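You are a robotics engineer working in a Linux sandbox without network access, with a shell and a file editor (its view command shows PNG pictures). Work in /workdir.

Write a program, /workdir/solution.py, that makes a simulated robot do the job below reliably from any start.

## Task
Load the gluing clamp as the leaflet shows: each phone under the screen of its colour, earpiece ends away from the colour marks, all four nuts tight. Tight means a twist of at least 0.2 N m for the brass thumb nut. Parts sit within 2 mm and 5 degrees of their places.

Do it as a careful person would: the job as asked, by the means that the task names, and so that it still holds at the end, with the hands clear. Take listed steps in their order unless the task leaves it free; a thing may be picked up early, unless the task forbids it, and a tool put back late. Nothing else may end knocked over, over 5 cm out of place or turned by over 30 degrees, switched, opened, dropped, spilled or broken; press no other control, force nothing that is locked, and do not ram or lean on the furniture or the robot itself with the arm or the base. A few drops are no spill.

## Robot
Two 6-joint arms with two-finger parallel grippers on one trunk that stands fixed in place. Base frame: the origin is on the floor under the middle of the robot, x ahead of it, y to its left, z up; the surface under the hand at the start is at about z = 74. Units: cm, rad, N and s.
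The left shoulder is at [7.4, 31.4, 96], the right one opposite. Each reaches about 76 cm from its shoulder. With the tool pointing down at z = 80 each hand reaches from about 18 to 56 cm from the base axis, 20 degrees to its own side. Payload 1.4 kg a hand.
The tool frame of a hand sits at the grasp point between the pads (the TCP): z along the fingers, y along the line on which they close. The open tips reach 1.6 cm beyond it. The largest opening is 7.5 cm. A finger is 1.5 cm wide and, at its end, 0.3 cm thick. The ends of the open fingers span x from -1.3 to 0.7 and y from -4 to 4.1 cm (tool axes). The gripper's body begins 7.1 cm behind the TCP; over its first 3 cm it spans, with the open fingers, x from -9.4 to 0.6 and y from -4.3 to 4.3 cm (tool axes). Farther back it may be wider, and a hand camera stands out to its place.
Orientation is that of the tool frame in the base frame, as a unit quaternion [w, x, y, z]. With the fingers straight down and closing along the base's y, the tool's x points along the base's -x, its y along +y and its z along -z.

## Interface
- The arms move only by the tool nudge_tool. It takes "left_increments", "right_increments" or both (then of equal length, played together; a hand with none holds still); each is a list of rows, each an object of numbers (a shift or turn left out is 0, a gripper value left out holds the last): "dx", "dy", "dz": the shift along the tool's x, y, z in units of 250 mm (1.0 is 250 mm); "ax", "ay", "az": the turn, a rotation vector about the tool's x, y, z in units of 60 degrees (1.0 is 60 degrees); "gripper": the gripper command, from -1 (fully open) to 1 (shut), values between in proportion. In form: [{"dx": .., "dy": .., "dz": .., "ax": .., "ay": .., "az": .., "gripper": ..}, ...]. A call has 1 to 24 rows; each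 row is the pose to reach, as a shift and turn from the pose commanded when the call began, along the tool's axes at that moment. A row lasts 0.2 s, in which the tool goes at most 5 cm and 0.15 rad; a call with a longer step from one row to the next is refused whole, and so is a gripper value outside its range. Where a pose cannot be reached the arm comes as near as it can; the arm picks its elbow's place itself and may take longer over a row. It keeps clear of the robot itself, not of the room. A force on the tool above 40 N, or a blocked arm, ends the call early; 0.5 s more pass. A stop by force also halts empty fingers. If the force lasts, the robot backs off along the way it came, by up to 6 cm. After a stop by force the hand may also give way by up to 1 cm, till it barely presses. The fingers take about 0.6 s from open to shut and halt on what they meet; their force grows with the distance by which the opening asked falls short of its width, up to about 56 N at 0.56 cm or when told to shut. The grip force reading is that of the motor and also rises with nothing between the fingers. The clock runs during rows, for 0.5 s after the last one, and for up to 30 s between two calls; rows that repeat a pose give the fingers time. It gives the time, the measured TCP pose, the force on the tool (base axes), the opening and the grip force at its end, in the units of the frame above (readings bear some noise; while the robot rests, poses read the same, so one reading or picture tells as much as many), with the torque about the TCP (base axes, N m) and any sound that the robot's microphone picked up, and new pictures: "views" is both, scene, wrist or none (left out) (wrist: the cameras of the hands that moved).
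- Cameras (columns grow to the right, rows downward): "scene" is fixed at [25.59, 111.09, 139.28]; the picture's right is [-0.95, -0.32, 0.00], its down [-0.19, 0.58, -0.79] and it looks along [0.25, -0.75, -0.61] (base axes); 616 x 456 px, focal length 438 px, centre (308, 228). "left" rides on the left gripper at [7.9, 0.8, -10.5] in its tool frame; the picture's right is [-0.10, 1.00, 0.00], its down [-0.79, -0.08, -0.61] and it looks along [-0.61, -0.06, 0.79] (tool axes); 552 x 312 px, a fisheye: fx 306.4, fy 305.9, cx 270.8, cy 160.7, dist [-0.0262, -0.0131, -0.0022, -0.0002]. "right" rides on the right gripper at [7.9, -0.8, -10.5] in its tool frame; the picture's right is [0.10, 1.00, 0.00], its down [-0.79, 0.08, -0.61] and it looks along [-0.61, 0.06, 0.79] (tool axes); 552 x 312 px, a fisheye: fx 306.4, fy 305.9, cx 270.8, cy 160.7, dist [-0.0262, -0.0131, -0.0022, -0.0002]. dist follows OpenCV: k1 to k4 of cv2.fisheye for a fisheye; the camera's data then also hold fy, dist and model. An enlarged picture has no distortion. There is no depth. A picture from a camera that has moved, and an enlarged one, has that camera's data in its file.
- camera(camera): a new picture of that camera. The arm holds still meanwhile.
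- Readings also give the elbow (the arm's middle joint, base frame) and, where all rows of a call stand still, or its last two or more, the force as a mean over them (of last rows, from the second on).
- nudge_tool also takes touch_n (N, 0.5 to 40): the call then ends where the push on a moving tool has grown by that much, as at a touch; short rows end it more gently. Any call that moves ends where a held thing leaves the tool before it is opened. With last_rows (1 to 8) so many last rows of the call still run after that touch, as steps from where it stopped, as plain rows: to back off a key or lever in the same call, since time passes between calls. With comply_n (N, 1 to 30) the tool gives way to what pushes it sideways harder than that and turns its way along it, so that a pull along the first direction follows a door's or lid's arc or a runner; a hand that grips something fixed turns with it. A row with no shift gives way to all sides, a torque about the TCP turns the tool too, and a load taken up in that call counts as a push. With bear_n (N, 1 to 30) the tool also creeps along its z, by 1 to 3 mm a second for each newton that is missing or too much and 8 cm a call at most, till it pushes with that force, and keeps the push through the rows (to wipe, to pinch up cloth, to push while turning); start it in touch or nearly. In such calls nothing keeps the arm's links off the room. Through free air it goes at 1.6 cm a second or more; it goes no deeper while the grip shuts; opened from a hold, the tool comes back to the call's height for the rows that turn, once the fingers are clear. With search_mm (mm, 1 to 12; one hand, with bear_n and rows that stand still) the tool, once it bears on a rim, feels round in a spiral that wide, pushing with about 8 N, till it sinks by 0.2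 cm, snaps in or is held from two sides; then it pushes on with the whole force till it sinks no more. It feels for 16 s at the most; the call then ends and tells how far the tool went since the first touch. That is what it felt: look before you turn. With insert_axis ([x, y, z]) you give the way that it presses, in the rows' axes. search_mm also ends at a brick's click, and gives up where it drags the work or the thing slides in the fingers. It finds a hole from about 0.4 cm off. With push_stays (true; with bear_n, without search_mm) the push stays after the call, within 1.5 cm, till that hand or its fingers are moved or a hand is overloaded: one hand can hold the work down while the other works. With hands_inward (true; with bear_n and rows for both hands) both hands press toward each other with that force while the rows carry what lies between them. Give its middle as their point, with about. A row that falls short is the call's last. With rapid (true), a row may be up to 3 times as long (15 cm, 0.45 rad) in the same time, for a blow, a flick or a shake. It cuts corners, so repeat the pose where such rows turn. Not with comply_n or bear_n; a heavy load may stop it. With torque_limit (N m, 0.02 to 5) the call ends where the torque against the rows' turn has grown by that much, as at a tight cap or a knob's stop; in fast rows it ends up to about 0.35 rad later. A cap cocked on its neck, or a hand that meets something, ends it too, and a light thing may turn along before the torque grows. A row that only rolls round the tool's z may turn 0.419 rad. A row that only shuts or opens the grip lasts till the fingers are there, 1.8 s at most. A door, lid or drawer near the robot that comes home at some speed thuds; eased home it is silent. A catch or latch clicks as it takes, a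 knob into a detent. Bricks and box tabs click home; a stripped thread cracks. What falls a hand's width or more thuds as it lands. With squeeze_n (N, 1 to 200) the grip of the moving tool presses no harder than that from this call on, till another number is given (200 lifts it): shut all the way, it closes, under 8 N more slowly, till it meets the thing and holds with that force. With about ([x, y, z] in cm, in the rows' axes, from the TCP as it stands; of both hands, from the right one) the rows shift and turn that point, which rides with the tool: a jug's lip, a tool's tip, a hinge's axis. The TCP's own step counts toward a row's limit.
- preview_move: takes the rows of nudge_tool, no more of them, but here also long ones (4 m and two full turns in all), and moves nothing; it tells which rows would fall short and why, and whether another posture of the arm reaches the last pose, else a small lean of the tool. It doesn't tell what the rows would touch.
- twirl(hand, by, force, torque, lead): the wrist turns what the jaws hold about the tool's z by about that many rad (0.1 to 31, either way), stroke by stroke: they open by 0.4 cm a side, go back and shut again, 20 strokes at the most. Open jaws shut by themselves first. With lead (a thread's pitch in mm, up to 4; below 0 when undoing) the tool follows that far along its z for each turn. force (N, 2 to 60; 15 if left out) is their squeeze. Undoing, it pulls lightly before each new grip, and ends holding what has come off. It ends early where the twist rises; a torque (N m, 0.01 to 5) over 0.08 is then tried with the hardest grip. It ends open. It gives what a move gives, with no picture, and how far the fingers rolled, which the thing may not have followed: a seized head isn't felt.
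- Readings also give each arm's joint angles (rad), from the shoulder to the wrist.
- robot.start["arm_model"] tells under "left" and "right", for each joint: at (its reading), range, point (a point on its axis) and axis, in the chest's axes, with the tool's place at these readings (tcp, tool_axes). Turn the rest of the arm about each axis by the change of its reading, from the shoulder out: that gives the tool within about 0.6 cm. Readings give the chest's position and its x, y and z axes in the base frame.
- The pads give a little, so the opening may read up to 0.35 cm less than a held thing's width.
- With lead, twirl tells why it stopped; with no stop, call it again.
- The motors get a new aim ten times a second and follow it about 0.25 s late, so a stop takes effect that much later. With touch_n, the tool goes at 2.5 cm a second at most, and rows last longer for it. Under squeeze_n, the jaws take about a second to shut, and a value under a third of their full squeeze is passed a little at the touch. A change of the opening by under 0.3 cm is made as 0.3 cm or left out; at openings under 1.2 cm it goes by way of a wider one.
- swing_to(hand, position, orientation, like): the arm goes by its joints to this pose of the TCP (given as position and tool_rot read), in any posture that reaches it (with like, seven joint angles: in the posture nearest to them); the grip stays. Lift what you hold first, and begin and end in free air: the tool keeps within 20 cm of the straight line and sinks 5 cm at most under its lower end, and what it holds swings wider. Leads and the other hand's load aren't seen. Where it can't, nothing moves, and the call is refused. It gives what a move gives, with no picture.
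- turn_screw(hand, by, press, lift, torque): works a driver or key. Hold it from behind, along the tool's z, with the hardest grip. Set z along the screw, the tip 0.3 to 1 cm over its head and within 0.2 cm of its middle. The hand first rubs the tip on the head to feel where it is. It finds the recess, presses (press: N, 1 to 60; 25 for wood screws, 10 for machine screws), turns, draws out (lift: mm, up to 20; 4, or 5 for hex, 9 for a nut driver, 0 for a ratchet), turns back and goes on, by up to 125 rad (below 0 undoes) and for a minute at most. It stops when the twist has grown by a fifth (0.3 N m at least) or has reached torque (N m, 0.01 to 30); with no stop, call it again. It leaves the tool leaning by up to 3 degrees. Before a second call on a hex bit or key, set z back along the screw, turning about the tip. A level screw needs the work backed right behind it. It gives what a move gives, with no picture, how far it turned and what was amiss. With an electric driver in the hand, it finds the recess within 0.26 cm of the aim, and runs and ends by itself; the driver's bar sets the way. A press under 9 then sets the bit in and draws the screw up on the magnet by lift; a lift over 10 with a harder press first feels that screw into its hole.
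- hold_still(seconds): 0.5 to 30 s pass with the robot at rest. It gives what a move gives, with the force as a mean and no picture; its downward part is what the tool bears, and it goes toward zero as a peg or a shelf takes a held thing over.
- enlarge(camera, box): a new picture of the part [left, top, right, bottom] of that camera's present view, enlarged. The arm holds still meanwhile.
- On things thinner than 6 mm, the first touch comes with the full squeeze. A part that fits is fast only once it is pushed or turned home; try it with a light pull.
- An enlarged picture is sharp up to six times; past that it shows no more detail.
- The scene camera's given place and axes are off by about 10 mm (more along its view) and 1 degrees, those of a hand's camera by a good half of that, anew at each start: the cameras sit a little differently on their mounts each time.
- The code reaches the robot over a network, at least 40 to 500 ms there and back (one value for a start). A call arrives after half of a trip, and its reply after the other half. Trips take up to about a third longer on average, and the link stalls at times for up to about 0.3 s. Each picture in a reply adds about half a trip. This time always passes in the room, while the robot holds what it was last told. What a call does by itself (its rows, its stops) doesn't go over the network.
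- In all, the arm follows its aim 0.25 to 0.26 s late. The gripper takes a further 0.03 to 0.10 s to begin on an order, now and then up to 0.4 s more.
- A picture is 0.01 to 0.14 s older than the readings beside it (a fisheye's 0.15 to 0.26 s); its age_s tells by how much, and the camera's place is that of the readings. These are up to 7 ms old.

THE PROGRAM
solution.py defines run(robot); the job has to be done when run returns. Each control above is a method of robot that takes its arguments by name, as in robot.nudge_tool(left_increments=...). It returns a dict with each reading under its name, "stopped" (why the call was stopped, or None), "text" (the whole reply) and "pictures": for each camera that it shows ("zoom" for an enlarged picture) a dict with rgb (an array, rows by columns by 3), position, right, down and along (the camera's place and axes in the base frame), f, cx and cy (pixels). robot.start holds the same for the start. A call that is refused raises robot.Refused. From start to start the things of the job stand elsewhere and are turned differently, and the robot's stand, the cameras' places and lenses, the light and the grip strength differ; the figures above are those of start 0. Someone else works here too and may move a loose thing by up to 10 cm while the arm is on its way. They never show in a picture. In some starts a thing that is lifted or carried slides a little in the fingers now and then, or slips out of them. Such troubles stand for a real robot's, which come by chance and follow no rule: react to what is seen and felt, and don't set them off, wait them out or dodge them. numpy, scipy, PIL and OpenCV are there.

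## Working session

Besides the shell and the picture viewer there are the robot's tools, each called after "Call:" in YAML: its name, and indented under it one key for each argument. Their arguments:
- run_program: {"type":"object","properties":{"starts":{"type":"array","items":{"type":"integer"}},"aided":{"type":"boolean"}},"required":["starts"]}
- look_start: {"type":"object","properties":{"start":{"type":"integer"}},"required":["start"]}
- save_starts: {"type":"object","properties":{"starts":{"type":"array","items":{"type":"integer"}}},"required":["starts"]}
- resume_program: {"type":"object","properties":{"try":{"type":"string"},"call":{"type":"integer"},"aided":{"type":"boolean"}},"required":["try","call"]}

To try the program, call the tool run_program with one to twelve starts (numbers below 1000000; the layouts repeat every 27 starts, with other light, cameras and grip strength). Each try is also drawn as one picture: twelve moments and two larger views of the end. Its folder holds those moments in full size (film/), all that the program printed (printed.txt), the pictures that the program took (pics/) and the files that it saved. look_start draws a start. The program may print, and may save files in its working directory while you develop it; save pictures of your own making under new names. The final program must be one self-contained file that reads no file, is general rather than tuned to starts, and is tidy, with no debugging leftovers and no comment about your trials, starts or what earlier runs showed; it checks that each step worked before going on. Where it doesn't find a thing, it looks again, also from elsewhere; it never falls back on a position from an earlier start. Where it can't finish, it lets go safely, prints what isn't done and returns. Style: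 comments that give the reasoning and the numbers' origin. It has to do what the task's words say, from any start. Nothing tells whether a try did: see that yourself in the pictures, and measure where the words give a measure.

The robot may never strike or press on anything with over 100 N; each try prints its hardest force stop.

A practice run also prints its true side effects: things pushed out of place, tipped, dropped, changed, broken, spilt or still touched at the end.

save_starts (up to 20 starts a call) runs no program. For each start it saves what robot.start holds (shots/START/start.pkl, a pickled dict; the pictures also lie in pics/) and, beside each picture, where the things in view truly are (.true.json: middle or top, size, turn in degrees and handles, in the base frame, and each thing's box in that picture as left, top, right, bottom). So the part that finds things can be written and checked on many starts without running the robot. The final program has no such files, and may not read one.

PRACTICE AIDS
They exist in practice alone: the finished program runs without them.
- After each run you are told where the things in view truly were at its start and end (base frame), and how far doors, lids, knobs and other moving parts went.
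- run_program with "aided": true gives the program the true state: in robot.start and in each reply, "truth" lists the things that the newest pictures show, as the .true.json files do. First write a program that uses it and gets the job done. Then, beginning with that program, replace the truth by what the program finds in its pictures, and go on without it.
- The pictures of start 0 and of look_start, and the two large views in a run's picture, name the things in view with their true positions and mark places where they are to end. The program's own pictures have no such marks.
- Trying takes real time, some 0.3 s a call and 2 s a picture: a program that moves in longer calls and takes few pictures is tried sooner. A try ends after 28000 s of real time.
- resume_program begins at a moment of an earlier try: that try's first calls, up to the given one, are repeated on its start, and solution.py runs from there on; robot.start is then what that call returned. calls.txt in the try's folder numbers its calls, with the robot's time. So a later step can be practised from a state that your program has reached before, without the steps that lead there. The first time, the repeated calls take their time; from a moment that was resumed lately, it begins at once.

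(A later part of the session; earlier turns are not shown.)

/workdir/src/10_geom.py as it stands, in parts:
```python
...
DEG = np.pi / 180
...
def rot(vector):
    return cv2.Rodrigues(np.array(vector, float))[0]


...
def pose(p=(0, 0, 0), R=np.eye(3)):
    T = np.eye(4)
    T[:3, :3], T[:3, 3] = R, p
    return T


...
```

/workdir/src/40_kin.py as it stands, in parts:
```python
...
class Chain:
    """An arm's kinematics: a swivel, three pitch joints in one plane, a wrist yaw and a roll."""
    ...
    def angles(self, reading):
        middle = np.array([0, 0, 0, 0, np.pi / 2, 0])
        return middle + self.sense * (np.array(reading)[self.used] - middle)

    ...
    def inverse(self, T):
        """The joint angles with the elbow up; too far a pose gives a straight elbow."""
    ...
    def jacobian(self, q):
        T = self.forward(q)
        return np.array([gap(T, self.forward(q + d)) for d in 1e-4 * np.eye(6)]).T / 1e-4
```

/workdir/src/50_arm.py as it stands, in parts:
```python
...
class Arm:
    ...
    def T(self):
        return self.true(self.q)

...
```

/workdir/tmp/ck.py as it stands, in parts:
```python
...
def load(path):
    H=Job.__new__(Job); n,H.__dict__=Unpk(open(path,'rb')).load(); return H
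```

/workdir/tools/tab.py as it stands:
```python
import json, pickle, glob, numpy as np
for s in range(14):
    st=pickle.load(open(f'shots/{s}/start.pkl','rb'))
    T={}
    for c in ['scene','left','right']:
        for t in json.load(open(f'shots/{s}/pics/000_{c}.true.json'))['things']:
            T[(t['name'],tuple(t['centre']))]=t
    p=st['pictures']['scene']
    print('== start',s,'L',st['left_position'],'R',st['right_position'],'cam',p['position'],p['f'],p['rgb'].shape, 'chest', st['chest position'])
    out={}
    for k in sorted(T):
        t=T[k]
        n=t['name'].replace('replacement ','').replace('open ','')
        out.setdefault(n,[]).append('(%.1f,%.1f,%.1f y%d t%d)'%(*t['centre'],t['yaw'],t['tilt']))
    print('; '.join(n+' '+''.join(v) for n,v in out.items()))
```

```bash
cd /workdir; python3 tools/tab.py | cut -c1-250 | head -60; cat tools/raw.py; cat tmp/ck.py; grep -n "arc\|NUT" runs/014_start3/notes.txt | head -30 | cut -c1-200
```

```text
== start 0 L [21.33, 50.89, 98.57] R [26.92, -2.29, 96.27] cam [ 25.59 111.09 139.28] 437.5 (456, 616, 3) chest [0.01, -0.01, 96.01]
black platen (53.3,9.0,74.8 y-90 t0)(54.3,-18.8,74.6 y160 t2)(59.9,-4.4,74.8 y83 t0); blue screen (37.1,0.0,75.4 y-90 t0); brass thumb nut (28.2,40.0,75.1 y-109 t0); gluing clamp bed (51.7,30.0,77.6 y-90 t0); gold screen (37.1,-9.0,75.4 y-90 t0); blu
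== start 1 L [30.33, 14.54, 99.05] R [31.17, -11.05, 96.21] cam [ -4.52  73.65 159.47] 558.7 (456, 616, 3) chest [-0.01, -0.01, 95.99]
black platen (46.1,-17.8,74.8 y104 t0)(48.3,-6.0,74.8 y-90 t0)(49.2,-30.6,74.8 y-120 t4); blue screen (32.1,-15.0,75.4 y-90 t0); brass thumb nut (22.2,21.6,74.7 y-7 t0); gluing clamp bed (46.7,15.0,77.6 y-90 t0); gold screen (32.1,-24.0,75.4 y-90 t0)
== start 2 L [24.99, 47.32, 95.86] R [32.0, -9.01, 96.19] cam [ 34.17 -78.68 109.37] 571.9 (456, 616, 3) chest [0.01, -0.0, 96.0]
black platen (54.9,-27.2,74.7 y11 t3)(58.3,-10.0,74.8 y-90 t0)(58.3,-1.0,74.8 y-90 t0); blue screen (42.1,-10.0,75.4 y-90 t0); brass thumb nut (35.2,33.0,75.1 y-120 t0); gluing clamp bed (56.7,20.0,77.6 y-90 t0); gold screen (42.1,-19.0,75.4 y-90 t0)
== start 3 L [23.93, 48.72, 101.77] R [27.97, -43.53, 98.38] cam [  0.87 -35.84 173.28] 472.9 (456, 616, 3) chest [0.0, 0.02, 96.0]
black platen (47.5,-11.8,74.8 y-158 t0)(53.4,-26.1,74.7 y179 t3)(60.0,-12.2,74.8 y-156 t0); blue screen (37.1,-10.0,75.4 y-90 t0); brass thumb nut (27.0,28.5,75.0 y84 t47); gluing clamp bed (51.7,20.0,77.6 y-90 t0); gold screen (37.1,-19.0,75.4 y-90 
== start 4 L [24.67, 48.33, 95.89] R [32.03, -9.33, 96.19] cam [-79.05 -98.13 227.3 ] 626.4 (456, 616, 3) chest [-0.02, -0.01, 95.99]
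black platen (51.9,-20.8,74.8 y16 t0)(58.3,-1.0,74.8 y-90 t0)(65.0,-11.1,74.8 y-85 t0); blue screen (42.1,-10.0,75.4 y-90 t0); brass thumb nut (32.0,31.8,74.7 y42 t0); gluing clamp bed (56.7,20.0,77.6 y-90 t0); gold screen (42.1,-19.0,75.4 y-90 t0); 
== start 5 L [26.71, 45.41, 95.91] R [30.28, -13.89, 96.16] cam [-44.48 -96.33 198.09] 626.4 (456, 616, 3) chest [0.01, -0.01, 95.99]
black platen (48.2,-31.6,74.7 y-135 t3)(48.3,-6.0,74.8 y-90 t0)(53.4,-19.2,74.8 y84 t0); blue screen (32.1,-15.0,75.4 y-90 t0); brass thumb nut (22.5,35.0,75.0 y142 t24); gluing clamp bed (46.7,15.0,77.6 y-90 t0); gold screen (32.1,-24.0,75.4 y-90 t0
== start 6 L [34.76, 19.17, 96.27] R [34.71, -18.71, 96.16] cam [ 21.02  89.52 147.64] 428.7 (456, 616, 3) chest [-0.0, 0.01, 96.0]
black platen (58.3,-6.0,74.8 y-90 t0)(62.3,-29.4,74.8 y-4 t0)(64.8,-14.4,74.8 y98 t0); blue screen (42.1,-15.0,75.4 y-90 t0); brass thumb nut (32.1,38.5,74.9 y172 t15); gluing clamp bed (56.7,15.0,77.6 y-90 t0); gold screen (42.1,-24.0,75.4 y-90 t0);
== start 7 L [25.21, 47.68, 95.9] R [31.8, -9.98, 96.18] cam [ -7.19  85.3  195.56] 565.6 (456, 616, 3) chest [-0.0, 0.0, 96.02]
black platen (48.1,-12.0,74.8 y149 t0)(53.3,-1.0,74.8 y-90 t0)(57.2,-25.7,74.7 y99 t5); blue screen (37.1,-10.0,75.4 y-90 t0); brass thumb nut (30.0,33.6,75.1 y-163 t0); gluing clamp bed (51.7,20.0,77.6 y-90 t0); gold screen (37.1,-19.0,75.4 y-90 t0)
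== start 8 L [34.63, 26.15, 96.13] R [29.38, -41.02, 96.0] cam [-13.88 119.99 165.75] 626.4 (456, 616, 3) chest [0.0, -0.0, 96.0]
black platen (52.7,-18.8,74.8 y144 t0)(58.3,-5.0,74.8 y-90 t0)(58.3,4.0,74.8 y-90 t0); blue screen (42.1,-5.0,75.4 y-90 t0); brass thumb nut (34.3,39.1,75.1 y167 t0); gluing clamp bed (56.7,25.0,77.6 y-90 t0); gold screen (42.1,-14.0,75.4 y-90 t0); b
== start 9 L [35.77, 33.2, 96.1] R [26.81, -2.24, 96.27] cam [ 29.07 113.26 141.19] 484.2 (456, 616, 3) chest [0.01, 0.01, 96.01]
black platen (53.3,0.0,74.8 y-90 t0)(53.3,9.0,74.8 y-90 t0)(53.6,-12.6,74.8 y-177 t0); blue screen (37.1,0.0,75.4 y-90 t0); brass thumb nut (28.1,12.6,75.1 y18 t0); gluing clamp bed (51.7,30.0,77.6 y-90 t0); gold screen (37.1,-9.0,75.4 y-90 t0); blue
== start 10 L [23.73, 48.97, 95.95] R [26.7, -4.72, 96.16] cam [ -3.13  93.96 194.13] 578.8 (456, 616, 3) chest [-0.01, 0.01, 96.01]
black platen (53.3,-5.0,74.8 y-90 t0)(53.3,4.0,74.8 y-90 t0)(54.6,-17.1,74.8 y81 t0); blue screen (37.1,-5.0,75.4 y-90 t0); brass thumb nut (29.4,66.0,75.1 y-133 t0); gluing clamp bed (51.7,25.0,77.6 y-90 t0); gold screen (37.1,-14.0,75.4 y-90 t0); b
== start 11 L [30.64, 24.97, 98.17] R [26.9, -3.86, 96.21] cam [-13.05  97.41 188.94] 560.7 (456, 616, 3) chest [-0.0, -0.01, 96.0]
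black platen (53.3,9.0,74.8 y-90 t0)(53.8,-18.4,74.6 y82 t3)(58.0,0.3,74.8 y-103 t0); blue screen (37.1,0.0,75.4 y-90 t0); brass thumb nut (27.1,41.0,74.7 y155 t0); gluing clamp bed (51.7,30.0,77.6 y-90 t0); gold screen (37.1,-9.0,75.4 y-90 t0); blue
== start 12 L [26.56, 45.6, 97.95] R [29.0, -16.33, 101.25] cam [ 47.63  87.72 161.12] 398.4 (456, 616, 3) chest [-0.0, -0.01, 96.0]
black platen (54.4,-31.9,74.7 y-75 t4)(63.3,-6.0,74.8 y-90 t0)(66.1,-14.4,74.8 y94 t0); blue screen (47.1,-15.0,75.4 y-90 t0); brass thumb nut (38.2,28.2,75.1 y-99 t0); gluing clamp bed (61.7,15.0,77.6 y-90 t0); gold screen (47.1,-24.0,75.4 y-90 t0);
== start 13 L [28.41, 56.6, 96.23] R [26.47, -8.09, 101.88] cam [  6.55 109.61 187.06] 575.2 (456, 616, 3) chest [-0.01, 0.0, 96.0]
black platen (58.3,-22.0,74.7 y40 t3)(58.3,-5.0,74.8 y-90 t0)(58.3,4.0,74.8 y-90 t0); blue screen (42.1,-5.0,75.4 y-90 t0); brass thumb nut (35.6,33.7,75.1 y-25 t0); gluing clamp bed (56.7,25.0,77.6 y-90 t0); gold screen (42.1,-14.0,75.4 y-90 t0); bl
"usage: raw.py RUN a b : raw calls"
import sys,pickle,glob,numpy as np
np.set_printoptions(suppress=True,precision=2,linewidth=200)
L=pickle.load(open(glob.glob(f'/workdir/runs/{sys.argv[1]}*/log.pkl')[0],'rb'))
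for i in range(int(sys.argv[2]),min(len(L),int(sys.argv[3])+1)):
    n,k,r,p=L[i]; side='right' if 'right_increments' in k or k.get('hand')=='right' else 'left'
    rows=k.get(side+'_increments',[])
    print(i,n,len(rows),{a:b for a,b in k.items() if 'increments' not in a},'t',r.get('time_s'),r.get(side+'_position'),r.get(side+'_joint angles'),'F',r.get(side+'_ft_force'),'M',r.get(side+'_moment'),'op',r.get(side+'_opening'),r.get(side+'_grip_force'),r.get('stopped') or '',{a:b for a,b in r.items() if not a.startswith(('left_','right_','chest')) and a not in('time_s','stopped','real')})
    if len(sys.argv)>4:
        for w in rows: print('     ',np.array([w.get(x,0) for x in('dx','dy','dz')])*25,np.array([w.get(x,0) for x in('ax','ay','az')])*60,w.get('gripper',''))
exec(open('dev/common.py').read())
exec(open('dev/wrap.py').read())
def note(*a): print(*[('%.2f' % x if isinstance(x, (float, np.floating)) else x) for x in a])
def shown(*a): pass
def load(path):
    H=Job.__new__(Job); n,H.__dict__=Unpk(open(path,'rb')).load(); return H
107:[85 192] arc [-0.03 -0.12  0.00  0.01 -0.02 -0.17] [-5.4, 3.2, -0.9] [0.03, -0.07, 0.05] 2.51
114:[89 194] NUT True w 5.678 [-0.01  0.06] 0.38
116:[90 199] arc [-0.02  0.00  0.09 -0.21 -0.25 -0.08] [-4.5, 2.9, 0.5] [-0.06, -0.05, -0.04] 4.21
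119:[92 205] arc [0.05 0.28 0.16 0.56 0.08 0.30] [-4.4, 2.7, -1.0] [0.01, -0.03, 0.11] 2.48
123:[94 206] NUT True w 5.650 [-0.02  0.09] 0.18
125:[95 212] arc [-0.04  0.05  0.07 -0.12 -0.32 -0.14] [-4.1, 3.2, 0.1] [-0.06, -0.01, -0.04] 4.19
128:[97 218] arc [-0.00  0.01  0.22 -0.05  0.14  0.33] [-5.1, 2.3, -0.5] [-0.01, -0.06, 0.05] 2.35
132:[99 219] NUT True w 5.590 [-0.01  0.07] 0.22
134:[100 225] arc [-0.01 -0.03  0.14 -0.27 -0.20 -0.04] [-3.2, 3.6, 1.2] [-0.02, -0.01, -0.05] 4.14
137:[102 231] arc [-0.01 -0.02  0.27 -0.15 -0.04  0.30] [-5.5, 2.9, 1.3] [0.04, -0.04, 0.05] 2.53
141:[104 232] NUT True w 5.554 [-0.01  0.07] 0.15
143:[105 237] arc [ 0.02  0.00  0.20 -0.01 -0.09 -0.01] [-4.3, 2.2, 0.1] [-0.07, 0.0, -0.05] 4.23
146:[107 244] arc [-0.02 -0.04  0.21 -0.21  0.04  0.14] [-3.0, 1.1, 2.5] [0.03, -0.06, 0.06] 2.46
150:[109 245] NUT True w 5.533 [-0.01  0.10] 0.17
152:[110 250] arc [ 0.03 -0.04  0.18 -0.26 -0.23 -0.28] [-3.8, 2.7, 0.5] [-0.06, -0.01, -0.08] 4.16
155:[112 256] arc [ 0.01 -0.05  0.26 -0.11  0.00  0.25] [-4.9, 2.6, 0.7] [0.0, -0.05, 0.09] 2.35
159:[114 257] NUT True w 5.461 [-0.01  0.06] 0.18
161:[115 263] arc [ 0.05 -0.04  0.11 -0.20 -0.40  0.07] [-3.8, 3.4, -0.2] [-0.04, -0.01, -0.08] 4.14
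164:[117 269] arc [-0.02 -0.07  0.24 -0.07  0.14  0.47] [-5.3, 1.5, 0.7] [0.04, -0.1, 0.08] 2.53
168:[119 270] NUT True w 5.442 [-0.01  0.10] 0.25
170:[120 276] arc [ 0.06 -0.04  0.14 -0.22 -0.15 -0.13] [-4.3, 2.5, 0.4] [-0.07, -0.03, -0.04] 4.23
173:[122 282] arc [-0.03 -0.03  0.22 -0.19  0.11  0.25] [-4.0, 1.8, 1.1] [0.05, -0.06, 0.06] 2.48
177:[124 283] NUT True w 5.359 [-0.01  0.05] 0.18
179:[125 288] arc [-0.05 -0.02  0.19 -0.22 -0.13 -0.17] [-3.3, 3.4, 1.0] [-0.06, 0.02, -0.03] 4.19
182:[127 294] arc [-0.03  0.02  0.26  0.08  0.13  0.14] [-4.6, 1.7, 0.6] [0.03, -0.06, 0.07] 2.37
```

```bash
cd /workdir; cat dev/common.py; cat > tmp/k1.py <<'E'
exec(open('tmp/ck.py').read())
import glob
for run in ('016_start0','016_start4','015_start1'):
    L=pickle.load(open(f'runs/{run}/log.pkl','rb'))
    st=L[0][2]; ch=Chain(st,'left'); aim=None; X=[];Y=[]
    for n,k,r,p in L[1:]:
        if n=='swing_to' and k['hand']=='left':
            w,x,y,z=k['orientation']; aim=pose(k['position'],Rotation.from_quat((x,y,z,w)).as_matrix())
        if n=='nudge_tool' and 'left_increments' in k and aim is not None and r:
            w=k['left_increments'][-1]
            aim=aim@pose(np.array([w[a] for a in('dx','dy','dz')])*25,rot(np.array([w[a] for a in('ax','ay','az')])*60*DEG))
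            if r['stopped']: aim=None; continue
            q=ch.angles(r['left_joint angles']); a=ch.inverse(aim)
            J=ch.jacobian(q); J[:3]/=100
            X.append(a-q); Y.append(J.T@np.r_[r['left_ft_force'],r['left_moment']])
    X,Y=np.array(X),np.array(Y); print(run,len(X))
    for j in range(6):
        ok=np.abs(X[:,j])<0.15
        A=np.c_[X[ok,j],np.ones(ok.sum())]; c=np.linalg.lstsq(A,Y[ok,j],rcond=None)[0]
        print(j,'K %.1f off %.2f res %.3f'%(c[0],c[1],np.std(A@c-Y[ok,j])),'range deg',np.percentile(X[ok,j],[2,98])/DEG)
E
python3 tmp/k1.py
```

```text
import pickle,time,json,glob,sys
for f in sorted(glob.glob('/workdir/src/[1-9]*.py')): exec(compile(open(f).read(),f,'exec'))
np.set_printoptions(suppress=True,precision=3,linewidth=200)
def q2T(p,q): return pose(p,Rotation.from_quat([*q[1:],q[0]]).as_matrix())
def camT(d): return pose(d['position'],Rotation.from_matrix(np.array([d['right'],d['down'],d['along']],float).T).as_matrix())
def overlay(pic,items,scale=2,others=()):
    im=cv2.resize(pic.rgb,None,fx=scale,fy=scale,interpolation=cv2.INTER_CUBIC)
    for shape,T,*lab in items:
        e=pic.edges(shape,T,.004,others)
        if e is None: continue
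        P,al,rays,g,w=e; uv=pic.pixel(apply(T,P)); q=pic.pixel(pic.T[:3,3]+rays*10)
        for a,b,ww in zip(uv,q,w):
            cv2.circle(im,tuple(int(v) for v in (a*scale-.5)*16),12,(0,255,0) if ww>0 and norm(a-b)<1.2 else (255,0,255),-1,cv2.LINE_AA,4)
        if lab: cv2.putText(im,lab[0],tuple(int(v) for v in pic.pixel(T[:3,3])*scale-[25,0]),0,.45,(255,255,0),1,cv2.LINE_AA)
    return im
def sheet(ims,cols,out='/workdir/tmp/a.png'):
    rows=[]
    for r in range(0,len(ims),cols):
        R=ims[r:r+cols]; h=max(i.shape[0] for i in R); rows.append(np.hstack([np.pad(i,((0,h-i.shape[0]),(0,0),(0,0))) for i in R]))
    w=max(r.shape[1] for r in rows); cv2.imwrite(out,np.vstack([np.pad(r,((0,0),(0,w-r.shape[1]),(0,0))) for r in rows])[...,::-1])
016_start0 154
0 K -17.2 off -0.02 res 0.226 range deg [-0.02  0.53]
1 K -3.7 off -0.10 res 0.475 range deg [-2.19  1.93]
2 K -29.3 off -0.03 res 0.617 range deg [-0.88  0.87]
3 K 2.5 off 0.04 res 0.558 range deg [-1.19  0.76]
4 K -3.6 off 0.01 res 0.085 range deg [-1.00  0.80]
5 K -2.5 off -0.00 res 0.032 range deg [-0.87 -0.00]
016_start4 154
0 K -23.9 off -0.02 res 0.227 range deg [-0.08  0.56]
1 K -6.6 off -0.13 res 0.529 range deg [-2.27  1.94]
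2 K -25.0 off -0.23 res 0.695 range deg [-1.14  0.76]
3 K -5.0 off -0.05 res 0.617 range deg [-1.12  0.78]
4 K -4.5 off 0.01 res 0.089 range deg [-1.00  0.96]
5 K -1.1 off -0.00 res 0.030 range deg [-0.82  0.04]
015_start1 125
0 K -23.4 off -0.02 res 0.231 range deg [-0.46  0.44]
1 K -7.8 off 0.19 res 0.516 range deg [-2.04  1.78]
2 K -46.3 off 0.07 res 0.489 range deg [-1.54  0.81]
3 K 7.4 off 0.16 res 0.494 range deg [-1.11  1.35]
4 K -0.9 off 0.01 res 0.103 range deg [-0.95  0.88]
5 K -1.7 off -0.01 res 0.051 range deg [-1.16  0.96]
```

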